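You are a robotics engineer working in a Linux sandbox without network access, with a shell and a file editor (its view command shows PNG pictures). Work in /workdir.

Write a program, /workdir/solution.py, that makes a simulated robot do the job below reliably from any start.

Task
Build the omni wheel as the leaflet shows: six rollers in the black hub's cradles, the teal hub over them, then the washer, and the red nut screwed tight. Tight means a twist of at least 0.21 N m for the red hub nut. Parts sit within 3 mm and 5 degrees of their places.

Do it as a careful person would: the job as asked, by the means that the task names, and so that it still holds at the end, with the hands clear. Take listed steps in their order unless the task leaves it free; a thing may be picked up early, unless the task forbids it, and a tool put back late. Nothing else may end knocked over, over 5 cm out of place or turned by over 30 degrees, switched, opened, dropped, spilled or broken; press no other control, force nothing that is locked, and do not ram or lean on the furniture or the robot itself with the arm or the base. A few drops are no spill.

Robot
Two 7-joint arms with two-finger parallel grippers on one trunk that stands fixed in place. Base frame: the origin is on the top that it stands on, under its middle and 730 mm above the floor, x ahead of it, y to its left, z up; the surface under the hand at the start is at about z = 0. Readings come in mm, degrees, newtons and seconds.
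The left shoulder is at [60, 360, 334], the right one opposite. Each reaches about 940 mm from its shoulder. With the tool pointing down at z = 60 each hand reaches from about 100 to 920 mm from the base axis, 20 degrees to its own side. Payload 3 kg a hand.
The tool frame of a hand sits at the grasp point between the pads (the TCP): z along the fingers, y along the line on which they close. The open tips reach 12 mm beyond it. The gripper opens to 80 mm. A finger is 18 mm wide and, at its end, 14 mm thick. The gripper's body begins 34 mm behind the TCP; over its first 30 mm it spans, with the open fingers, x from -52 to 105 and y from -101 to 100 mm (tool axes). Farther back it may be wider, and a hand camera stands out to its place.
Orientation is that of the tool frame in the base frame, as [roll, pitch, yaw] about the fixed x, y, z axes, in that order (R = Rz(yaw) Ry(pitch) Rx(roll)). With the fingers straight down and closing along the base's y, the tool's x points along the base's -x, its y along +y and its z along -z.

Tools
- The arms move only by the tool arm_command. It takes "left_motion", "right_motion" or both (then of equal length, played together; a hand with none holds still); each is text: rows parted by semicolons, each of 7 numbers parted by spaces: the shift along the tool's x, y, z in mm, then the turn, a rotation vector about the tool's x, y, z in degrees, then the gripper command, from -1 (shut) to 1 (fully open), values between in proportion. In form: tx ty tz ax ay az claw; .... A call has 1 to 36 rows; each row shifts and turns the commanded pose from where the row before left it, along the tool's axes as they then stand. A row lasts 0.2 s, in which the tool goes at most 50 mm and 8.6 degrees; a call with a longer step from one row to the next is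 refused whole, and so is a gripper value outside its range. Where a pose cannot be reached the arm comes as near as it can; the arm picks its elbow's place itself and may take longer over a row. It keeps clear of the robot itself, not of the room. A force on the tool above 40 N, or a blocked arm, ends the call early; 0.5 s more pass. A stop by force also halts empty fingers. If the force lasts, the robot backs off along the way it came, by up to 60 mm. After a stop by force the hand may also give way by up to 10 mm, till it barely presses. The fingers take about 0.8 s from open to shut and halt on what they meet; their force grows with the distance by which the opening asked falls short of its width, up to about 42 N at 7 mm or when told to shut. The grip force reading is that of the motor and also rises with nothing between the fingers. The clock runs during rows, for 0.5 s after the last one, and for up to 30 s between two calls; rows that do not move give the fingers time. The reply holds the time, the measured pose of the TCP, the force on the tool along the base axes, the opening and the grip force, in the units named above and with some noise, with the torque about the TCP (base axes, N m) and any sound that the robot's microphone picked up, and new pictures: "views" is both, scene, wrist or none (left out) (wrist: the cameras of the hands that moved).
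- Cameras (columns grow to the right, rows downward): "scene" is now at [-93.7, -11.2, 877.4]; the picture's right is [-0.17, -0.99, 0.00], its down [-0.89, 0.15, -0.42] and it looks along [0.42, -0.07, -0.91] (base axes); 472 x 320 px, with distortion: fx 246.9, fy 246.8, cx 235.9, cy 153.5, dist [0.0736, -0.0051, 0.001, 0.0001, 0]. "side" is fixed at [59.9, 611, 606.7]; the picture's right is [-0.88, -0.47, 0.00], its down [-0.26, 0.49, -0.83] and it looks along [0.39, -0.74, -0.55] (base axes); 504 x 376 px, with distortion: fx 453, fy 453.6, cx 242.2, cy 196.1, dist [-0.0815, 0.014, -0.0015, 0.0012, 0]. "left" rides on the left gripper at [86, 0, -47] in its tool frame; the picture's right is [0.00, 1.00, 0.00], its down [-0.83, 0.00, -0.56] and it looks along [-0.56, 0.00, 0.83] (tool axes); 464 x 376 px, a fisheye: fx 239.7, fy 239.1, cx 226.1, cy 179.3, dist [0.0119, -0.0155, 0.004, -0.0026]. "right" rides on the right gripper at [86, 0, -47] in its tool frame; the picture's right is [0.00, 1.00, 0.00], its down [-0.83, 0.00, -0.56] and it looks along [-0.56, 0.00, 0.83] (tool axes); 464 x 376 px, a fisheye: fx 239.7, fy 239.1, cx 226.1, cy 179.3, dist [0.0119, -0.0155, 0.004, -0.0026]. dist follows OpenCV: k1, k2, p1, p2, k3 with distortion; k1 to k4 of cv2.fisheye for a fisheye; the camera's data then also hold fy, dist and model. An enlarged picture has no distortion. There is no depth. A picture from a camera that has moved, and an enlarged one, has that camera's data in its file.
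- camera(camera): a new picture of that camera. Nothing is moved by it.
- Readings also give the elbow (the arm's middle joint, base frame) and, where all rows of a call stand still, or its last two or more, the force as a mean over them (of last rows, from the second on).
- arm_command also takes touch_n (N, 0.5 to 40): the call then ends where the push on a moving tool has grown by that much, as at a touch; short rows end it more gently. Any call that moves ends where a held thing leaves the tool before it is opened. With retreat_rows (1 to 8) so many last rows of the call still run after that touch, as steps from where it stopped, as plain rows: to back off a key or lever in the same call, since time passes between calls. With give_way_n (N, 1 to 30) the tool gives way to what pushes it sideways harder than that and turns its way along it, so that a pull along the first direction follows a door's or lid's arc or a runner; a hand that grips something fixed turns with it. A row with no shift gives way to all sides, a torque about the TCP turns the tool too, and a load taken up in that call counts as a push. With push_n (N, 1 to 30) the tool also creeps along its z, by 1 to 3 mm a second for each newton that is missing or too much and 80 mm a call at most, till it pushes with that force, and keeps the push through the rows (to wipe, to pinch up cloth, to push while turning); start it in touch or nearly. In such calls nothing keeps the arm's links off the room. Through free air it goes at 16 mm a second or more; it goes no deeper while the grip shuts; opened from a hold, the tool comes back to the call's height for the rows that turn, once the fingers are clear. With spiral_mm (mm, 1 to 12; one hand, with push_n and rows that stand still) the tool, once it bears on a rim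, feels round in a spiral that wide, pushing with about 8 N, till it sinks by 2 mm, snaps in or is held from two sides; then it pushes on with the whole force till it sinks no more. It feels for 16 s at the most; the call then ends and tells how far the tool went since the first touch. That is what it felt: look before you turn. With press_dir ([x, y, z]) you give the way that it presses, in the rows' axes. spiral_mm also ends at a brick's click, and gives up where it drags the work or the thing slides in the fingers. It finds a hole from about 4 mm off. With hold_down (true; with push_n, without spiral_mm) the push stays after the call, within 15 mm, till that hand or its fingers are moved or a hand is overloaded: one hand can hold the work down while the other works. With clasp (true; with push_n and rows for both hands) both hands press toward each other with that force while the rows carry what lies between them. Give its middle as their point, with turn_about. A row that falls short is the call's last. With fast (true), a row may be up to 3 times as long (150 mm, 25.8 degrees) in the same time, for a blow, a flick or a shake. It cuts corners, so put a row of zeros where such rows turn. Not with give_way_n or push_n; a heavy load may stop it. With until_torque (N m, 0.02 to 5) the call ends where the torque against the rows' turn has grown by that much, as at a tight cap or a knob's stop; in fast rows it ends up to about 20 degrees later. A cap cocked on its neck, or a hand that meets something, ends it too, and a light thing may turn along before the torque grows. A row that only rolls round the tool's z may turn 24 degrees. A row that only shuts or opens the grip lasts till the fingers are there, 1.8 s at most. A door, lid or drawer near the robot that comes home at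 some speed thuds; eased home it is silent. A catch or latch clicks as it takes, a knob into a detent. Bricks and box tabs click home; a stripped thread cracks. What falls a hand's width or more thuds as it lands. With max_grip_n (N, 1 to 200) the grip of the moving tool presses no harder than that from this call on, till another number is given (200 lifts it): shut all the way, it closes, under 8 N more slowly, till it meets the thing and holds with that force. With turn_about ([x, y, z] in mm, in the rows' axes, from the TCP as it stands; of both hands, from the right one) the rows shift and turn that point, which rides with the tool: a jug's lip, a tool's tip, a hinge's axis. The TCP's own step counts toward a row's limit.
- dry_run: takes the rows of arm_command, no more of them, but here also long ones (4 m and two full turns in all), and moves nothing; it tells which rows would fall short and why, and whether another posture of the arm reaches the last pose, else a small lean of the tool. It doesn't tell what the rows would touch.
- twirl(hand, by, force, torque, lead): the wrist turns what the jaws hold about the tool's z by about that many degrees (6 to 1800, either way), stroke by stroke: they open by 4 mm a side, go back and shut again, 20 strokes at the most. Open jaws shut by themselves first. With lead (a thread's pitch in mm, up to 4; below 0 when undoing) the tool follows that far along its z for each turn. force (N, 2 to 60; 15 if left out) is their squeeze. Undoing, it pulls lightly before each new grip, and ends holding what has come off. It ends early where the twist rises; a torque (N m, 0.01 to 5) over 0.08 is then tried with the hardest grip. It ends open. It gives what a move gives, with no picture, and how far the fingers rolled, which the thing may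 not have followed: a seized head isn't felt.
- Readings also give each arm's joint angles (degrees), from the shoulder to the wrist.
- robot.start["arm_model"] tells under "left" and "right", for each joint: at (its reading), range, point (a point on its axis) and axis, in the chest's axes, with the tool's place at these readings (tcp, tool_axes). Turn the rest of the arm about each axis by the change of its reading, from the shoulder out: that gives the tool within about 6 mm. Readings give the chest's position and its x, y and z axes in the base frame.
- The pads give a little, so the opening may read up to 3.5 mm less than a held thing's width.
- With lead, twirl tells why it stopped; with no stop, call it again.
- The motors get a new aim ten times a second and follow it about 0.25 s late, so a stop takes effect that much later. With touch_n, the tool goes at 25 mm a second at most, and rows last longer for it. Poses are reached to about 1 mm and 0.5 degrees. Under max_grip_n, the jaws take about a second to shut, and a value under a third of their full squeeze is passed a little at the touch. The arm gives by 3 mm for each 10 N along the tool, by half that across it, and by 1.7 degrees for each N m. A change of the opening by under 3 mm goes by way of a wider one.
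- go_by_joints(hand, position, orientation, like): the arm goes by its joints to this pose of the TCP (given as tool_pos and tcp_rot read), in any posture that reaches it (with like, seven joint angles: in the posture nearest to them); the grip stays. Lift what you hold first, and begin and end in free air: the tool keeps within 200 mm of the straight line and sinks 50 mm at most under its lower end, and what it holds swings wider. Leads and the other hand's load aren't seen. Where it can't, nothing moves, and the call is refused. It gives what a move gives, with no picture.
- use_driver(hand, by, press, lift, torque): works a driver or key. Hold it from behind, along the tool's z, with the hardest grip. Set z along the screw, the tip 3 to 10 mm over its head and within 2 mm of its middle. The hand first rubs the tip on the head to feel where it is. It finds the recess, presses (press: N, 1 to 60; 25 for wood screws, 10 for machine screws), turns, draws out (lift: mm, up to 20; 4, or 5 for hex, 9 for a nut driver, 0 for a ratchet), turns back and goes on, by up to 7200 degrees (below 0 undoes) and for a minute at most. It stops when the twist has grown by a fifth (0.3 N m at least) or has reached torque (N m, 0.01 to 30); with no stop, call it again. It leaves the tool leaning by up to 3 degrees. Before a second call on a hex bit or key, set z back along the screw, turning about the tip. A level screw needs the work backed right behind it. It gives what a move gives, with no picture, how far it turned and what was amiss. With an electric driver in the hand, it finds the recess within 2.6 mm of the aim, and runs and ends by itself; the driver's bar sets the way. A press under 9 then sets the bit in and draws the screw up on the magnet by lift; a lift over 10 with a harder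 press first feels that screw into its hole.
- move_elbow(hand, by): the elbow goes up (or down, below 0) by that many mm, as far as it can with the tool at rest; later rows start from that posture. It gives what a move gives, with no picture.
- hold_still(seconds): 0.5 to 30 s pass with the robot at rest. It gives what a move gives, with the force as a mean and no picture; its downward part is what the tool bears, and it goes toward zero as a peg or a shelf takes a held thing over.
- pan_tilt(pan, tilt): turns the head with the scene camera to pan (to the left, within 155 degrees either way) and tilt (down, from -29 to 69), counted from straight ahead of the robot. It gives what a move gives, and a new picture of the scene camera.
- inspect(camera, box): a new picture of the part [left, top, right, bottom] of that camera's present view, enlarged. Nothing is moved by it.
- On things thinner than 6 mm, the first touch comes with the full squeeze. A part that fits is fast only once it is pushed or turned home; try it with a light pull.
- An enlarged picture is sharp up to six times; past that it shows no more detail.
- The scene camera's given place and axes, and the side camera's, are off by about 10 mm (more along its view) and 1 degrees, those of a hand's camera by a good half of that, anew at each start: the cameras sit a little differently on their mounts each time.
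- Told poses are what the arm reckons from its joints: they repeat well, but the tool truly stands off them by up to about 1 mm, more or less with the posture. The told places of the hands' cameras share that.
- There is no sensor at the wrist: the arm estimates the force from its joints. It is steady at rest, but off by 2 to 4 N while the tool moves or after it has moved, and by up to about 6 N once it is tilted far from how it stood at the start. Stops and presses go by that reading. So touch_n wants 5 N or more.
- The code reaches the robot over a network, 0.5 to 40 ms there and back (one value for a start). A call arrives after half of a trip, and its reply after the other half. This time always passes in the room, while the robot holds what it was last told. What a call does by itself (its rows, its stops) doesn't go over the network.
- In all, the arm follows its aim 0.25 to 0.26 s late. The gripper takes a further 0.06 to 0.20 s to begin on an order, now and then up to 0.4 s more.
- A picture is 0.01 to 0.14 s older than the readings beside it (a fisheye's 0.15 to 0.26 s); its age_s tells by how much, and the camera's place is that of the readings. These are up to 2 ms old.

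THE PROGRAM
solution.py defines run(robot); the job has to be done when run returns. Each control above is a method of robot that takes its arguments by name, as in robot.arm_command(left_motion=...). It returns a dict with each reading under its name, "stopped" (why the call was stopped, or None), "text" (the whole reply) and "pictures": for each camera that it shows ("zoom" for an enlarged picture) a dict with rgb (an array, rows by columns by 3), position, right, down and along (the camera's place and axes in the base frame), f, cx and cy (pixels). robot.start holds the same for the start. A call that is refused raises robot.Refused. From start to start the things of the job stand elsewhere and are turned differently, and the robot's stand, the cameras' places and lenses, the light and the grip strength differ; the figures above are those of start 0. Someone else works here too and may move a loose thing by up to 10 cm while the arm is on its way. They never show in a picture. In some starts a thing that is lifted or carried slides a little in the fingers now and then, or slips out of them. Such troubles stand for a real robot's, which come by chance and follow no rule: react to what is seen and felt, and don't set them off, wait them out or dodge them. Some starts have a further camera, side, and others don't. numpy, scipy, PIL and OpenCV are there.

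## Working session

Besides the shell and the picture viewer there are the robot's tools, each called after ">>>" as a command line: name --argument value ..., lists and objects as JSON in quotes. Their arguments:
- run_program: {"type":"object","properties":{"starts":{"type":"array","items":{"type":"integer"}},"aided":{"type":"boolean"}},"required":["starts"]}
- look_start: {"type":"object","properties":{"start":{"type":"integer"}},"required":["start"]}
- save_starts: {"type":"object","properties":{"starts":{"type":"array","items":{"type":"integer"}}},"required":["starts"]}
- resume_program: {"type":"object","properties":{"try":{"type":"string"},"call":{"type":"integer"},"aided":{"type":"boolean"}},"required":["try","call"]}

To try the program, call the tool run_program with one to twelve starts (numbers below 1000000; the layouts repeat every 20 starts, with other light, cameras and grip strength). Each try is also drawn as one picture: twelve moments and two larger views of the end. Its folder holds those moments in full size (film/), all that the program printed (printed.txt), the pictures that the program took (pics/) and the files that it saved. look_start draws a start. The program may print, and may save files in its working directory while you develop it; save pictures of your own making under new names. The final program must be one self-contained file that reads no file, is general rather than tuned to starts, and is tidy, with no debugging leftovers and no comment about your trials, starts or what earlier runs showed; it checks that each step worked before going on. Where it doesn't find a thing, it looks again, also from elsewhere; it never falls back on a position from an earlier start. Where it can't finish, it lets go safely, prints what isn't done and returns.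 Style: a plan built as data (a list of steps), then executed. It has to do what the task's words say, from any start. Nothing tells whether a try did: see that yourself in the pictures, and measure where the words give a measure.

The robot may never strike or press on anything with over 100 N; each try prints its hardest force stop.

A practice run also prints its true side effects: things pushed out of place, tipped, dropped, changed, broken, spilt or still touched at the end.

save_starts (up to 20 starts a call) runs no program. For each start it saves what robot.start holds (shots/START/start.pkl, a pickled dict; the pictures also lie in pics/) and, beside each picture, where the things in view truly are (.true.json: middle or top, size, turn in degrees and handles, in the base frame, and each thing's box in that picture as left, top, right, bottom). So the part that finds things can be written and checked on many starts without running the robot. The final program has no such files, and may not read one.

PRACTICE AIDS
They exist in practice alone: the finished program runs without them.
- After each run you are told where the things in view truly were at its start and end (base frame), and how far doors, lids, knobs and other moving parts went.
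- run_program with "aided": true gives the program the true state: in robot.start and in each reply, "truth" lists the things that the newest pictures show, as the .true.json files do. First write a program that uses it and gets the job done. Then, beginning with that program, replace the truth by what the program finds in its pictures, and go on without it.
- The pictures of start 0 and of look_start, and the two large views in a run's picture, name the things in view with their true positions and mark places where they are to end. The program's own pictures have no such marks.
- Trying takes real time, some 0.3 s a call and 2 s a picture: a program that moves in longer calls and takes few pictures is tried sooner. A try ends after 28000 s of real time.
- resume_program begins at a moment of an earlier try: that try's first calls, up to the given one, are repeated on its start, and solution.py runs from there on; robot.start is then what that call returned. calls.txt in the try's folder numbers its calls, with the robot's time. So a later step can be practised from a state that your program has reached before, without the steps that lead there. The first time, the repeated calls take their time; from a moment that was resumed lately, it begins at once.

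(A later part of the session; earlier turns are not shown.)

```bash
cd /workdir && ls && cat build.sh && wc -l src/*.py dev/*.py && cat src/a_geom.py src/b_arm.py
```

```text
__pycache__
build.sh
dev
pics
runs
shots
solution.py
src
start0
tab.py
#!/bin/bash
cd /workdir
if [ "$1" = final ]; then cat src/[a-z]_*.py | grep -v '# DEV$' > solution.py; else cat src/[a-z]_*.py dev/harness.py > solution.py; fi
python3 -m py_compile solution.py && wc -l solution.py
  241 src/a_geom.py
   89 src/b_arm.py
  138 src/b_hand.py
  157 src/c_fit.py
  170 src/d_world.py
  201 src/e_see.py
  144 src/f_plan.py
  289 src/g_job.py
   67 dev/base.py
   40 dev/collect1.py
   47 dev/exp2.py
   43 dev/exp3.py
   26 dev/grid.py
   60 dev/harness.py
   17 dev/lg.py
   67 dev/meas.py
   10 dev/mont.py
    4 dev/rep.py
   19 dev/t_cal.py
   33 dev/t_dims.py
   11 dev/t_find.py
   10 dev/t_leaf.py
   21 dev/t_ortho.py
   54 dev/t_plan.py
   73 dev/t_shape.py
 2031 total
import functools
import itertools
import math
from collections import namedtuple

import cv2
import numpy as np
from scipy.ndimage import map_coordinates
from scipy.optimize import least_squares, minimize
from scipy.spatial.transform import Rotation

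UP = np.array([0.0, 0.0, 1.0])
BOARD_TOP = 8.0
RING_RADIUS = 60.0


# ---------------------------------------------------------------- poses

def pose(place=(0, 0, 0), axes=None):
    T = np.eye(4)
    T[:3, 3] = place
    if axes is not None:
        T[:3, :3] = axes
    return T


def turn(axis, degrees):
    return pose(axes=Rotation.from_euler(axis, degrees, degrees=True).as_matrix())


def nudge(v):
    """The pose made of a shift (mm) and a rotation vector (degrees)."""
    return pose(v[:3], Rotation.from_rotvec(np.radians(v[3:6])).as_matrix())


def rotvec(T):
    return np.degrees(Rotation.from_matrix(T[:3, :3]).as_rotvec())


def inv(T):
    return pose(-T[:3, :3].T @ T[:3, 3], T[:3, :3].T)


def apply(T, points):
    return np.asarray(points, float) @ T[:3, :3].T + T[:3, 3]


def norm(v):
    return np.linalg.norm(v, axis=-1)


def unit(v):
    return v / (norm(v)[..., None] + 1e-12)


def wrap(degrees, period=360.0):
    return (degrees + period / 2) % period - period / 2


def angle(u, v):
    return math.degrees(math.acos(np.clip(unit(u) @ unit(v), -1, 1)))


def bearing(v):
    return math.degrees(math.atan2(v[1], v[0]))


def downward(place, yaw):
    """The tool pointing straight down, its camera looking along the bearing yaw."""
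    return pose(place) @ turn('z', yaw) @ turn('y', 180)


def raised(T, by):
    return pose(UP * by) @ T


def circle(radius, z=0.0, count=36):
    a = np.arange(count) * 2 * np.pi / count
    return np.c_[radius * np.cos(a), radius * np.sin(a), np.full(count, z)]


class Setback(Exception):
    """A step did not work; looking again and retrying may cure it."""


# ---------------------------------------------------------------- pictures

class View:
    """A picture with its camera. mount corrects the camera's told pose."""

    def __init__(self, picture, mount=np.eye(4)):
        self.rgb = picture['rgb']
        axes = np.column_stack([picture[k] for k in ('right', 'down', 'along')])
        self.told = pose(picture['position'], Rotation.from_matrix(axes).as_matrix())
        self.pose = self.told @ mount
        self.focal = np.array([picture['f'], picture.get('fy', picture['f'])])
        self.middle = np.array([picture['cx'], picture['cy']])
        self.fisheye = picture.get('model') == 'fisheye'
        self.dist = np.array(picture.get('dist', np.zeros(5)), float)

    @property
    def eye(self):
        return self.pose[:3, 3]

    def _bend(self, t):
        terms = self.dist[:4] if self.fisheye else self.dist[:2]
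        return 1 + sum(k * t ** (2 * i + 2) for i, k in enumerate(terms))

    def project(self, points):
        q = apply(inv(self.pose), points)
        side = np.hypot(q[..., 0], q[..., 1]) + 1e-9
        off = np.minimum(np.arctan2(side, q[..., 2]), 1.3)
        t = off if self.fisheye else np.tan(off)
        return q[..., :2] * (t * self._bend(t) / side)[..., None] * self.focal + self.middle

    def rays(self, pixels):
        a = (np.asarray(pixels, float) - self.middle) / self.focal
        r = norm(a) + 1e-9
        t = r
        for _ in range(6):
            t = r / self._bend(t)
        off = t if self.fisheye else np.arctan(t)
        local = np.concatenate([a * (np.sin(off) / r)[..., None], np.cos(off)[..., None]], -1)
        return local @ self.pose[:3, :3].T

    def at_height(self, pixels, z):
        d = self.rays(pixels)
        return self.eye + d * ((z - self.eye[2]) / np.minimum(d[..., 2:], -0.05))

    def shows(self, pixels, border=2):
        h, w = self.rgb.shape[:2]
        return np.all((pixels >= border) & (pixels <= np.array([w, h]) - 1 - border), axis=-1)

    def sample(self, image, pixels):
        """Values of an image of this view at fractional pixels; 0 outside it."""
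        if image.ndim == 3:
            return np.stack([self.sample(image[..., c], pixels) for c in range(image.shape[2])], -1)
        return map_coordinates(image.astype(np.float32), [pixels[..., 1], pixels[..., 0]], order=1)

    def from_above(self, image, middle, half, cell):
        """The image laid on the level plane through middle, and each cell's place."""
        steps = np.arange(-half, half + cell / 2, cell)
        y, x = np.meshgrid(steps, steps)
        places = np.stack([x, y, 0 * x], -1) + middle
        return self.sample(image, self.project(places)), places


def blueness(rgb):
    c = cv2.GaussianBlur(rgb.astype(np.float32), (0, 0), 1.0) + 4
    return np.log(c[..., 2] / c[..., 0])


def find_board(view):
    """Rough middle and yaw of the blue kit board, or None."""
    blue, places = view.from_above(blueness(view.rgb) + 10, np.array([350, 0, BOARD_TOP]), 650, 4.0)
    seen = blue > 5
    if not seen.any():
        return None
    mask = (blue > np.median(blue[seen]) + 0.33).astype(np.uint8)
    mask = cv2.morphologyEx(mask, cv2.MORPH_OPEN, np.ones((5, 5), np.uint8))
    count, labels, stats, _ = cv2.connectedComponentsWithStats(mask)
    if count < 2 or stats[1:, 4].max() * 16 < 50000:
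        return None
    points = places[labels == 1 + stats[1:, 4].argmax()][:, :2]
    middle, size, yaw = cv2.minAreaRect(points.astype(np.float32))
    yaw = wrap(yaw + (90 if size[0] > size[1] else 0), 180)
    return pose([*middle, 0]) @ turn('z', yaw)


def thin_lines(view, width):
    """How much brighter each pixel is than its surround, for lines under width pixels."""
    red = cv2.GaussianBlur(view.rgb[..., 0].astype(np.float32), (0, 0), 0.6)
    size = 2 * int(width) + 3
    floor = cv2.morphologyEx(red, cv2.MORPH_OPEN, np.ones((size, size), np.uint8))
    return (red - floor) / (floor + 20)


def search_ring(view, guess, reach):
    """Rough middle of the white ring within reach of guess."""
    scale = view.focal[0] / norm(guess - view.eye)
    lines = np.clip(thin_lines(view, 1.5 * scale), 0, 0.3)
    flat, places = view.from_above(lines, guess, reach + 70, 1.0)
    steps = np.arange(-70, 71.0)
    distance = np.hypot(*np.meshgrid(steps, steps))
    best = (-1.0, guess)
    for radius in RING_RADIUS * np.arange(0.9, 1.11, 0.02):
        off = distance - radius
        stencil = np.exp(-off ** 2 / 3) - 0.5 * np.exp(-off ** 2 / 12)
        score = cv2.matchTemplate(flat, stencil.astype(np.float32), cv2.TM_CCORR)
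        i, j = np.unravel_index(score.argmax(), score.shape)
        if score[i, j] > best[0]:
            ahead = places[i + 70, j + 70] - view.eye
            best = (score[i, j], view.eye + ahead * RING_RADIUS / radius)
    return best[1]


def ring_pixels(view, middle, width):
    """Pixels on the white line that runs within width mm of a ring about middle."""
    lines = thin_lines(view, 1.5 * view.focal[0] / norm(middle - view.eye))
    radii = RING_RADIUS + np.arange(-width, width + 0.01, 0.1)
    pixels = view.project(middle + circle(1, count=180)[:, None] * radii[:, None])
    profile = view.sample(lines, pixels)
    peak, where = profile.max(1), profile.argmax(1)
    weight = np.clip(profile - peak[:, None] / 2, 0, None)
    weight *= np.abs(np.arange(len(radii)) - where[:, None]) < 12
    good = (peak > 0.12) & view.shows(pixels).all(1) & (weight[:, 0] == 0) & (weight[:, -1] == 0)
    return (pixels[good] * weight[good, :, None]).sum(1) / weight[good].sum(1)[:, None]


def ring_misses(view, pixels, middle):
    return norm(view.at_height(pixels, middle[2]) - middle) - RING_RADIUS


def fit_ring(view, guess, widths=(4.0, 2.0), doubt=10.0):
    """Middle of the white ring near guess, or None. doubt: how far its height may be off."""
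    middle = guess
    for width in widths:
        pixels = ring_pixels(view, middle, width)
        if len(pixels) < 40:
            return None
        middle = least_squares(lambda m: np.r_[ring_misses(view, pixels, m) / 0.2, (m[2] - guess[2]) / doubt],
                               middle, loss='soft_l1').x
    return middle if (np.abs(ring_misses(view, pixels, middle)) < 0.7).sum() >= 40 else None


def fit_mount(views, middles):
    """How a hand camera truly sits, and the ring's middle, from its views of the ring."""
    sightings = [ring_pixels(view, middle, 2.5) for view, middle in zip(views, middles)]
    sway = np.array([[view.eye[2] / 1500] for view in views])

    def misses(x):
        slack = x[8:].reshape(-1, 3)
        parts = [x[:3] / 10, x[3:6] / 2, (slack / sway).ravel()]
        for view, pixels, off in zip(views, sightings, slack):
            view.pose = view.told @ nudge(x[:6])
            parts.append(ring_misses(view, pixels, np.r_[x[6:8], BOARD_TOP] + off) / 0.3)
        return np.concatenate(parts)

    x = np.r_[np.zeros(6), np.mean(middles, 0)[:2], np.zeros(3 * len(views))]
    x = least_squares(misses, least_squares(misses, x).x, loss='soft_l1').x
    return nudge(x[:6]), np.r_[x[6:8], BOARD_TOP], np.abs(x[8:]).max()


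# ---------------------------------------------------------------- arm kinematics

JOINT_MARGIN = 7.0


class Kinematics:
    """Forward and inverse kinematics of one arm, for many postures at once (degrees, mm)."""

    def __init__(self, start, name):
        model = start['arm_model'][name]
        chest = pose(start['chest position'], np.transpose(start['chest axes']))
        self.at = np.array(model['at'])
        self.low, self.high = np.transpose(model['range'])
        self.points = apply(chest, model['point'])
        self.axes = unit(np.array(model['axis']) @ chest[:3, :3].T)
        self.tool = chest @ pose(model['tcp'], Rotation.from_matrix(np.transpose(model['tool_axes'])).as_matrix())
        bent = [self.bones(np.r_[0, 0, 0, elbow, 0, 0, 0]) for elbow in (self.high[3] - JOINT_MARGIN, 30)]
        self.spans = [norm(bones[2] - bones[0]) for bones in bent]

    def links(self, q):
        """For each posture, how each of the seven links has moved from its place at the start."""
        spins = np.radians(q - self.at)[..., None] * self.axes
        R = Rotation.from_rotvec(spins.reshape(-1, 3)).as_matrix().reshape(-1, 7, 3, 3)
        T = np.tile(np.eye(4), (len(R), 7, 1, 1))
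        T[..., :3, :3] = R
        T[..., :3, 3] = self.points - np.einsum('njab,jb->nja', R, self.points)
        for j in range(1, 7):
            T[:, j] = T[:, j - 1] @ T[:, j]
        return T

    def forward(self, q):
        return self.links(q)[:, 6] @ self.tool

    def bones(self, q):
        """Shoulder, elbow, wrist and flange of one posture."""
        T = self.links(q)[0]
        return np.array([apply(T[j], self.points[j]) for j in (1, 3, 5, 6)])

    def inverse(self, goals, seeds):
        """Postures near the seeds that reach the goals, and which of them do."""
        q, goals = np.array(seeds, float), np.array(goals)
        for _ in range(30):
            T = self.links(q)
            tool = T[:, 6] @ self.tool
            axes = np.einsum('njab,jb->nja', T[..., :3, :3], self.axes)
            points = np.einsum('njab,jb->nja', T[..., :3, :3], self.points) + T[..., :3, 3]
            spin = Rotation.from_matrix(goals[:, :3, :3] @ tool[:, :3, :3].transpose(0, 2, 1)).as_rotvec()
            miss = np.c_[(goals[:, :3, 3] - tool[:, :3, 3]) / 300, spin]
            if norm(miss).max() < 5e-4:
                break
            J = np.concatenate([np.cross(axes, tool[:, None, :3, 3] - points) / 300, axes], -1)
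            step = np.einsum('nja,na->nj', J, np.linalg.solve(
                J.transpose(0, 2, 1) @ J + 1e-4 * np.eye(6), miss[..., None])[..., 0])
            step *= np.minimum(1, 0.4 / (np.abs(step).max(1, keepdims=True) + 1e-9))
            q = np.clip(q + np.degrees(step), self.low + JOINT_MARGIN, self.high - JOINT_MARGIN)
        return q, norm(miss) < 3e-3

    def may_reach(self, goals):
        """A quick test that rules out the goals whose wrist would be too near to the shoulder or too far."""
        along = goals[:, :3, 2]
        inward = self.points[1] - goals[:, :3, 3] + 207 * along
        span = norm(inward - 88 * unit(inward - along * (inward * along).sum(1, keepdims=True)))
        return (span > self.spans[0] - 5) & (span < self.spans[1] + 15)

    def solve(self, goals):
        """Elbow-up postures for the goals, and a cost for each: infinite where there is none."""
        goals = np.array(goals)
        seeds = np.tile([0.0, 20, 0, 125, 0, 35, 0], (len(goals), 1))
        out = goals[:, :3, 3] - 200 * goals[:, :3, 2] - self.points[1]
        seeds[:, 0] = np.degrees(np.arctan2(out[:, 1], out[:, 0])) * self.axes[0, 2]
        left = self.forward(seeds)[:, :3, :3].transpose(0, 2, 1) @ goals[:, :3, :3]
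        roll = np.degrees(np.arctan2(left[:, 1, 0] - left[:, 0, 1], left[:, 0, 0] + left[:, 1, 1]))
        middle = (self.low[6] + self.high[6]) / 2
        seeds[:, 6] = middle + wrap(roll * np.sign(self.axes[6] @ self.tool[:3, 2]) - middle)
        q, reached = self.inverse(goals, seeds)
        cramp = np.clip(1 - np.minimum(q - self.low, self.high - q) / 30, 0, None).sum(1)
        return q, np.where(reached, 2 * cramp + np.abs(q[:, [2, 4]]).sum(1) / 60, np.inf)

    def track(self, q, path):
        """The postures along a path from the posture q, or None if it leaves the arm's reach."""
        postures = []
        for T in path:
            (q,), (reached,) = self.inverse([T], [q])
            if not reached:
                return None
            postures.append(q)
        return postures
```

```bash
cd /workdir && cat src/b_hand.py src/c_fit.py src/d_world.py
```

```text
# ---------------------------------------------------------------- the hands

SIDES = {'left': 1, 'right': -1}
TIP = 12.0
SQUEEZE = 18.0


def backed(T, by):
    return T @ pose([0, 0, -by])


def steps_between(A, B, shift, swing):
    """Evenly spaced poses after A up to B, at most shift mm and swing degrees apart."""
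    way, spin = B[:3, 3] - A[:3, 3], rotvec(inv(A) @ B)
    count = max(1, math.ceil(max(norm(way) / shift, norm(spin) / swing)))
    return [pose(way * s) @ A @ nudge([0, 0, 0, *(spin * s)]) for s in np.arange(1, count + 1) / count]


def apart(A, B):
    """Distance and angle between two poses."""
    return norm(A[:3, 3] - B[:3, 3]), norm(rotvec(inv(A) @ B))


class Hand:
    """One arm with its gripper and its camera."""

    def __init__(self, robot, name, readings):
        self.robot, self.name, self.readings = robot, name, readings
        self.side = SIDES[name]
        self.arm = Kinematics(robot.start, name)
        self.claw = min(self.opening / 40 - 1, 1)
        self.lens = robot.start['pictures'][name]
        self.camera_on_tool = inv(self.tool) @ View(self.lens).told
        self.mount = np.eye(4)
        self.calibrated = False

    def read(self, what):
        return self.readings[f'{self.name}_{what}']

    @property
    def tool(self):
        return pose(self.read('tool_pos'), Rotation.from_euler('xyz', self.read('tcp_rot'), degrees=True).as_matrix())

    @property
    def opening(self):
        return self.read('opening')

    @property
    def posture(self):
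        return np.array(self.read('joint angles'))

    def order(self, control, **arguments):
        reply = getattr(self.robot, control)(**arguments)
        self.readings.update(reply)
        return reply

    def rows(self, poses):
        steps = [inv(A) @ B for A, B in zip([self.tool] + poses, poses)]
        return [[*S[:3, 3], *rotvec(S), self.claw] for S in steps]

    def rest(self, count=2):
        return [[0] * 6 + [self.claw]] * count

    def motion(self, rows):
        return {f'{self.name}_motion': '; '.join(' '.join(f'{v:.3f}' for v in row) for row in rows)}

    def play(self, rows, **options):
        """Runs the rows; tells why they were stopped, or None."""
        for i in range(0, len(rows), 36):
            stopped = self.order('arm_command', **self.motion(rows[i:i + 36]), **options)['stopped']
            if stopped:
                return stopped
        return None

    def follow(self, path, pace=25.0, **options):
        """Moves through the poses of path; tells why it was stopped, or None."""
        poses = [self.tool]
        for T in path:
            poses += steps_between(poses[-1], T, pace, 8.0)
        return self.play(self.rows(poses[1:]) + self.rest(), **options)

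    def move(self, path, pace=25.0):
        """Moves through free air and checks that it arrives."""
        stopped = self.follow(path, pace)
        off, askew = apart(self.tool, path[-1])
        if stopped or off > 4 or askew > 3:
            raise Setback(f'the {self.name} hand did not arrive ({stopped or "out of reach"})')

    def settle(self, T):
        """Takes out the last fraction of a millimetre."""
        for _ in range(4):
            off, askew = apart(self.tool, T)
            if off < 0.25 and askew < 0.4:
                break
            self.move([T], 10)

    def in_reach(self, path):
        """Whether the robot itself finds the whole path within reach."""
        corners = [path[i] for i in np.unique(np.linspace(0, len(path) - 1, 30).round().astype(int))]
        return 'fall short' not in self.robot.dry_run(**self.motion(self.rows(corners)))['text']

    def jump(self, T):
        """Goes by joints to a pose high in free air, taking up the elbow-up posture."""
        angles = Rotation.from_matrix(T[:3, :3]).as_euler('xyz', degrees=True)
        reply = self.order('go_by_joints', hand=self.name, position=T[:3, 3].tolist(),
                           orientation=angles.tolist(), like=self.arm.solve([T])[0][0].tolist())
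        self.play(self.rest())
        if reply['stopped'] or apart(self.tool, T)[0] > 10:
            raise Setback(f'the {self.name} arm did not arrive ({reply["stopped"]})')

    def open(self, width):
        self.claw = float(np.clip(width / 40 - 1, -1, 1))
        self.play(self.rest(4))

    def shut(self):
        self.claw = -1.0
        self.play(self.rest(5), max_grip_n=SQUEEZE)

    def fingers(self):
        """The two fingers as convex bodies, where they are now."""
        return [apply(self.tool, np.vstack([block((-9, 9), (0, 14.5), (TIP, -6)), block((-10, 10), (0, 26), (-22, -34))])
                      * [1, side, 1] + [0, side * self.opening / 2, 0]) for side in (1, -1)]

    def view(self):
        return View(self.robot.camera(camera=self.name)['pictures'][self.name], self.mount)

    def zoom(self, points):
        """An enlarged picture that takes in the given points."""
        camera = View(self.lens)
        camera.pose = self.tool @ self.camera_on_tool @ self.mount
        pixels = camera.project(points)
        size = np.array(camera.rgb.shape[1::-1])
        middle, half = (pixels.max(0) + pixels.min(0)) / 2, max(np.ptp(pixels, axis=0).max() / 2, 38)
        low, high = np.clip(middle - half, 0, size - 40), np.clip(middle + half, 40, size)
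        reply = self.robot.inspect(camera=self.name, box=[int(v) for v in (*low, *high)])
        return View(reply['pictures']['zoom'], self.mount)


# ---------------------------------------------------------------- fitting shapes to pictures

def lathe(profile, count=36):
    """Points of a round body about z; profile lists (radius, z)."""
    return np.vstack([circle(radius, z, count) for radius, z in profile])


def block(xs, ys, zs):
    return np.array(list(itertools.product(xs, ys, zs)), float)


def sixfold(points):
    return [apply(turn('z', 60 * k), points) for k in range(6)]


def shares(rgb):
    """Red, green and blue as shares of the strongest of them."""
    c = rgb.astype(np.float32) + 2
    return np.moveaxis(c / c.max(-1, keepdims=True), -1, 0)


def below(value, limit, soft=0.12):
    return np.clip(0.5 + (limit - value) / (2 * soft), 0, 1)


def orange(rgb):
    r, g, b = shares(rgb)
    return np.minimum.reduce([below(g, 0.66), below(-g, -0.24, 0.06), below(b, 0.4), below(-rgb[..., 0].astype(float), -25, 10)])


def red(rgb):
    r, g, b = shares(rgb)
    return np.minimum.reduce([below(g - b, 0.16, 0.06), below(g, 0.55), below(-rgb[..., 0].astype(float), -22, 10)])


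def teal(rgb):
    r, g, b = shares(rgb)
    return np.minimum.reduce([below(r, 0.45, 0.08), below(-g, -0.85), below(-rgb[..., 1].astype(float), -25, 10)])


def steel(rgb):
    r, g, b = shares(rgb)
    return np.minimum(below(b - r, 0.08, 0.1), below(-b, -0.45))


def hull(view, points):
    """Indices and pixels of the corners of a convex body's outline, anticlockwise."""
    pixels = view.project(points)
    corners = cv2.convexHull(pixels.astype(np.float32), returnPoints=False)[:, 0]
    return corners, pixels[corners]


def outward(corners):
    along = unit(np.roll(corners, -1, 0) - corners)
    return np.c_[along[:, 1], -along[:, 0]]


def covered(pixels, corners, margin):
    return np.einsum('nka,ka->nk', pixels[:, None] - corners, outward(corners)).max(1) < margin


def outline(view, pieces, T, screens, spacing=1.0):
    """Points on the visible outline of convex pieces at pose T, with their normals in the picture."""
    scale = view.focal[0] / norm(T[:3, 3] - view.eye)
    hulls = [hull(view, apply(T, piece)) for piece in pieces]
    hidden = [hull(view, screen)[1] for screen in screens]
    points, normals = [], []
    for piece, (index, corners) in zip(pieces, hulls):
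        ends = np.cumsum(norm(np.roll(corners, -1, 0) - corners))
        marks = np.arange(0.25, ends[-1], spacing * scale)
        edge = np.searchsorted(ends, marks)
        back = ((ends[edge] - marks) / np.diff(ends, prepend=0)[edge])[:, None]
        found = piece[index[edge]] * back + piece[np.roll(index, -1)[edge]] * (1 - back)
        pixels = view.project(apply(T, found))
        keep = view.shows(pixels, 6)
        for other in [c for _, c in hulls if c is not corners] + hidden:
            keep &= ~covered(pixels, other, 0.7 * scale)
        points.append(found[keep])
        normals.append(outward(corners)[edge[keep]])
    return np.vstack(points), np.vstack(normals)


def edges_near(view, colour, pixels, normals, reach):
    """For each pixel, how far along its normal the colour ends, and whether it clearly does."""
    steps = np.linspace(-1, 1, 61) * (reach + 4)
    rgb = view.sample(view.rgb, pixels[:, None] + normals[:, None] * steps[:, None])
    span = max(2, round(3.5 / (steps[1] - steps[0])))
    total = np.cumsum(colour(rgb), 1)
    drop = (2 * total[:, span:-span] - total[:, :-2 * span] - total[:, 2 * span:]) / span
    best = (drop * (1 - 0.5 * (steps[span:-span] / steps[-1]) ** 2)).argmax(1)
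    rows = np.arange(len(pixels))
    window = rgb[rows[:, None], best[:, None] + np.arange(2 * span + 1)]
    inside, outside = window[:, :2].mean(1), window[:, -2:].mean(1)
    mix = np.einsum('nka,na->nk', window - outside[:, None], inside - outside) / (norm(inside - outside)[:, None] ** 2 + 1)
    return steps[best] + (np.clip(mix, 0, 1).sum(1) - 0.5) * (steps[1] - steps[0]), drop[rows, best] > 0.3


def soft(misses):
    """Misses tamed so that the large ones count little."""
    return np.sign(misses) * np.sqrt(np.log1p(misses ** 2))


def fit_outline(views, pieces, colour, T, belief, reaches=(4, 3, 2, 1, 0.6), screens=lambda view, T: []):
    """Pose near T at which the outline lies on the colour's edges, and the share of it that does.

    belief(T) gives further misses, in standard deviations; reaches are the search widths in mm."""
    share = 0.0
    for reach in reaches:
        marks = []
        for view in views:
            scale = view.focal[0] / norm(T[:3, 3] - view.eye)
            points, normals = outline(view, pieces, T, screens(view, T))
            pixels = view.project(apply(T, points))
            offsets, clear = edges_near(view, colour, pixels, normals, reach * scale)
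            marks.append((view, points[clear], normals[clear], (pixels + normals * offsets[:, None])[clear],
                          max(0.3 * reach * scale, 0.6), len(points)))
        if sum(len(m[1]) for m in marks) < 12:
            return T, 0.0

        def misses(x):
            return np.concatenate([(((view.project(apply(T @ nudge(x), points)) - seen) * normals).sum(1) + x[6]) / noise
                                   for view, points, normals, seen, noise, _ in marks])

        def softened(x):
            return np.r_[soft(misses(x)), belief(T @ nudge(x)), x[:6] / 50, x[6] / 0.3]

        x = least_squares(softened, np.zeros(7), max_nfev=8).x
        share = (np.abs(misses(x)) < 2).sum() / sum(m[5] for m in marks)
        T = T @ nudge(x)
    return T, share


def silhouette(view, bodies, swell=0):
    """Mask of the convex bodies in the picture, grown by swell pixels."""
    mask = np.zeros(view.rgb.shape[:2], np.uint8)
    for body in bodies:
        corners = np.clip(hull(view, body)[1], -4000, 4000)
        cv2.fillConvexPoly(mask, np.round(corners * 8).astype(np.int32), 1, shift=3)
    return cv2.dilate(mask, np.ones((2 * swell + 1,) * 2, np.uint8)) > 0


def slide_onto(view, pieces, T, score):
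    """How well the shape matches a score picture at best, and its pose moved level to that spot."""
    shrink = min(1.0, 1.5 * norm(T[:3, 3] - view.eye) / view.focal[0])
    shape, score = (cv2.resize(image.astype(np.float32), None, fx=shrink, fy=shrink, interpolation=cv2.INTER_AREA)
                    for image in (silhouette(view, [apply(T, piece) for piece in pieces]), score))
    rim = cv2.dilate(shape, np.ones((7, 7), np.uint8)) - shape
    if shape.sum() < 10 or rim.sum() < 10:
        return 0.0, T
    x, y, w, h = cv2.boundingRect((rim + shape > 0).astype(np.uint8))
    stencil = (shape / shape.sum() - 0.6 * rim / rim.sum())[y:y + h, x:x + w]
    match = cv2.matchTemplate(np.pad(score, ((h // 2,), (w // 2,))), stencil, cv2.TM_CCORR)
    _, best, _, (u, v) = cv2.minMaxLoc(match)
    pixel = view.project(T[:3, 3]) + np.array([u - w // 2 - x, v - h // 2 - y]) / shrink
    return best, pose(view.at_height(pixel, T[2, 3]), T[:3, :3])


# ---------------------------------------------------------------- solids and clearance

def box(xs, ys, zs, rounding=0.0):
    """A solid: its pose, its half sizes and the radius of its upright edges."""
    low, high = np.transpose([xs, ys, zs]).astype(float)
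    return pose((low + high) / 2), (high - low) / 2, rounding


def post(x, y, radius, bottom, top):
    return box((x - radius, x + radius), (y - radius, y + radius), (bottom, top), radius)


def rod(a, b, radius):
    a, b = np.array(a, float), np.array(b, float)
    axes = Rotation.align_vectors([unit(b - a)], [UP])[0].as_matrix()
    return pose((a + b) / 2, axes), np.array([radius, radius, norm(b - a) / 2]), radius


def moved(T, solids):
    return [(T @ P, half, rounding) for P, half, rounding in solids]


def corners_of(solid):
    P, half, _ = solid
    return apply(P, block(*np.c_[-half, half]))


class Obstacles:
    def __init__(self, solids):
        self.back = np.array([inv(P) for P, _, _ in solids])
        self.half = np.array([half for _, half, _ in solids])
        self.rounding = np.array([rounding for _, _, rounding in solids])

    def distances(self, points, which=slice(None)):
        back, rounding = self.back[which], self.rounding[which, None]
        over = np.abs(points @ back[:, :3, :3].transpose(0, 2, 1) + back[:, None, :3, 3]) - self.half[which, None]
        beside = beyond_corner(over[..., 0] + rounding, over[..., 1] + rounding) - rounding
        return beyond_corner(beside, over[..., 2])

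    def clearance(self, balls, T=np.eye(4)):
        """The least gap to a cloud of balls (x, y, z, radius) at pose T, up to 20 mm."""
        points = apply(T, balls[:, :3])
        middle = points.mean(0)
        near = self.distances(middle[None])[:, 0] < (norm(points - middle) + balls[:, 3]).max() + 20
        return (self.distances(points, near) - balls[:, 3]).min(initial=20.0)


def beyond_corner(a, b):
    return np.hypot(np.maximum(a, 0), np.maximum(b, 0)) + np.minimum(np.maximum(a, b), 0)


def balls(points, radius):
    return np.c_[points, np.full(len(points), radius)]


def shell(xs, ys, zs, step):
    """Points over the faces of a box."""
    axes = [np.linspace(a, b, math.ceil(abs(b - a) / step) + 1) for a, b in (xs, ys, zs)]
    points = block(*axes)
    return points[((points == points.min(0)) | (points == points.max(0))).any(1)]


FINGER = np.vstack([balls(shell((-9, 9), (0, np.interp(z, (-22, -6), (26, 14.5))), (z, z), 4.9), 0.0 if z > -8 else 1.0)
                    for z in (12, 8, 4, 0, -6, -11, -16, -22, -28)])
PALM = np.vstack([balls(shell((-20, 20), (-101, 101), (-34, -34), 10), 4), balls(shell((-26, 26), (-101, 101), (-55, -115), 30), 6),
                  balls(shell((-52, -31), (-28, 28), (-44, -82), 14), 5), balls(shell((72, 106), (-12, 12), (-49, -83), 17), 5),
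                  balls(lathe([(50, -105), (60, -135), (50, -165)], 10), 15)])


@functools.lru_cache(maxsize=64)
def gripper(opening):
    """The gripper as two clouds of balls in the tool frame."""
    finger = FINGER + [0, opening / 2, 0, 0]
    return [np.vstack([finger, finger * [1, -1, 1, 1]]), PALM]


def limbs(bones):
    """Balls along the arm from the elbow to the flange."""
    return np.vstack([balls(np.linspace(bones[1], bones[2], 8), 70), balls(np.linspace(bones[2], bones[3], 3), 62)])


def arm_solids(hand):
    bones = hand.arm.bones(hand.posture)
    return ([rod(a - 60 * unit(b - a), b + 60 * unit(b - a), 70) for a, b in zip(bones, bones[1:])]
            + moved(hand.tool, [box((-60, 115), (-110, 110), (-210, 20))]))


TRUNK = [post(0, 0, 52, 0, 45), rod((0, 0, 0), (-20, 0, 250), 30), rod((-20, 0, 250), (-140, 0, 900), 35),
         *(solid for y in (-360, 360) for solid in (
             post(60, y, 100, 0, 140), post(60, y, 75, 140, 300), rod((60, y - 125, 334), (60, y + 125, 334), 70)))]

# The kit board and the black hub, about the foot of the hub's axis.
BOARD = box((-108, 92), (-290, 290), (0, BOARD_TOP))
BOARD_PEGS = [post(0, -145, 14.5, 8, 13), post(0, -145, 7.5, 8, 21), post(-38, -245, 4, 8, 16),
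              post(40, -245, 10, 8, 17), post(40, -245, 4, 8, 22),
              *(box((x - 3, x + 3), (y - 6.2, y + 6.2), (8, 24)) for x in (-52, -16, 25, 61) for y in (118, 171.4, 225))]
CRADLES = [solid for k in range(6) for solid in moved(turn('z', 60 * k), [
    box((35, 43), (-5, 5), (8, 25)), box((43, 52), (-9.5, 9.5), (8, 25))])]
SPINDLE = [post(0, 0, 15, 8, 13.5), post(0, 0, 12, 8, 21), post(0, 0, 8, 8, 35.5), post(0, 0, 4, 8, 53)]
SPOKES = [solid for k in range(3) for solid in moved(turn('z', 60 * k), [box((-50, 50), (-4.5, 4.5), (8, 14))])]
WORKSPACE = [box((-900, 900), (-1200, 1200), (-50, 0)), box((400, 900), (-1200, 1200), (0, 1200)),
             box((-110, 900), (640, 1200), (0, 1200))]
WASHER_POST = pose([40, -245, 18.5])

# The leaflet, about the middle of its front foot; LEAFLET_FACE has x to the right and y up the page.
LEAFLET_FACE = turn('y', 26.8) @ pose(axes=np.array([[0, 0, -1], [-1, 0, 0], [0, 1, 0]]))
LEAFLET = moved(LEAFLET_FACE, [box((-211, 211), (2, 300), (-90, 0))])
LEAFLET_FIGURES = [(-150, 97, 11, 9), (-114, 129, 11, 9), (126, 68.5, 52, 52), (-25, 73, 67, 41), (-151, 47, 45, 29)]


# ---------------------------------------------------------------- the parts

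Grip = namedtuple('Grip', 'cost hold width')
Part = namedtuple('Part', 'kind pose')


def grips(width, level, bite, least, pitches, offsets, yaws=(0,), cost=0.0):
    """Ways to hold a part across its y axis at the height level, the tips reaching bite beyond it."""
    return [Grip(cost + abs(pitch) / 10 + abs(offset) / 3,
                 pose([offset, 0, TIP - max(least, bite - 9 * abs(math.sin(math.radians(pitch))))])
                 @ turn('y', 180 + pitch) @ turn('z', yaw) @ pose([0, 0, -level]), width)
            for pitch in pitches for offset in offsets for yaw in yaws]


def tilted(tilts, headings):
    return [turn('z', heading) @ turn('y', tilt) for tilt in tilts for heading in headings]


class Kind:
    """What is known of a part. In its own frame it lies flat, with its middle at the origin."""

    def __init__(self, name, colour, pieces, solids, axis, turns, attitudes, grips, seats, pins=()):
        self.name, self.colour, self.pieces, self.solids, self.axis = name, colour, pieces, solids, axis
        self.turns, self.attitudes, self.grips, self.seats, self.pins = np.array(turns), attitudes, grips, seats, pins
        self.points = np.vstack(pieces)
        self.radius = norm(self.points).max()
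        self.balls = balls(np.vstack([self.points[::3], *pins]), 1.0)

    def bodies(self, T):
        return [apply(T, piece) for piece in self.pieces]


ROLLER = Kind(
    'roller', orange,
    [apply(turn('y', 90), lathe([(9.98 - 2.2 * (z / 15) ** 2, z) for z in np.linspace(-15, 15, 11)]))],
    [rod((-15, 0, 0), (15, 0, 0), 9), rod((-8, 0, 0), (8, 0, 0), 10), rod((-19.5, 0, 0), (19.5, 0, 0), 2)], 0,
    [turn('z', flip) @ turn('x', spin) for flip in (0, 180) for spin in range(-180, 180, 4)],
    tilted([0], range(0, 180, 15)) + tilted([35], range(0, 360, 30)),
    grips(20, 0, 4, 3, range(-40, 41, 10), (0, -3, 3, -6, 6, -9, 9)) + grips(39, 0, 4, 4, [0], (0, -5, 5), [90], 5),
    [turn('z', 30 + 60 * k) @ pose([42, 0, 20]) @ turn('z', 90) for k in range(6)],
    [block((15 * end, 19.5 * end), (-2, 2), (-2, 2)) for end in (1, -1)])
TEAL_HUB = Kind(
    'teal hub', teal,
    [lathe([(15.3, -7.5), (15.3, 7.5)]), *sixfold(block((12, 37.5), (-3.05, 3.05), (-7.5, -1.2))),
     *sixfold(np.vstack([block([x], (-w, w), (-5.3, -1.5)) for x, w in ((36.5, 3.1), (49.5, 10), (50.5, 0.1))]))],
    [post(0, 0, 15, -7.5, 7.5), *(s for k in range(6) for s in moved(turn('z', 60 * k), [
        box((0, 40), (-3, 3), (-7.5, -1)), box((39, 51), (-10, 10), (-7.5, -1))]))], 2,
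    [turn('z', 60 * k) for k in range(6)], tilted([0], range(0, 60, 6)),
    grips(30, 4.5, 4, 0, range(-30, 31, 10), (0, -4, 4), (0, 15, 30, 45)), [pose([0, 0, 28.5])])
WASHER = Kind(
    'washer', steel, [lathe([(14, -1.5), (14, 1.5)])], [post(0, 0, 14, -1.5, 1.5)], 2,
    [turn('z', spin) for spin in range(0, 360, 15)], [np.eye(4)],
    grips(28, 0, 3.5, 2.5, range(-20, 21, 10), [0]) + grips(28, 0, 1, 1, [0], (0, -4, 4), cost=2), [pose([0, 0, 37.5])])
NUT = Kind(
    'nut', red, [lathe([(12.9, -3.9), (13.6, -3.2), (13.6, 5.8), (12.9, 6.5)]), lathe([(8.5, -6.5), (8.5, -3.9)])],
    [post(0, 0, 14, -6.5, 6.5)], 2,
    [turn('z', spin) for spin in range(0, 360, 15)], [np.eye(4)] + tilted((20, 40), range(0, 360, 45)),
    grips(28, 1.5, 4.5, 2, range(-50, 51, 10), (0, -4, 4)), [pose([0, 0, 45.5])])
```

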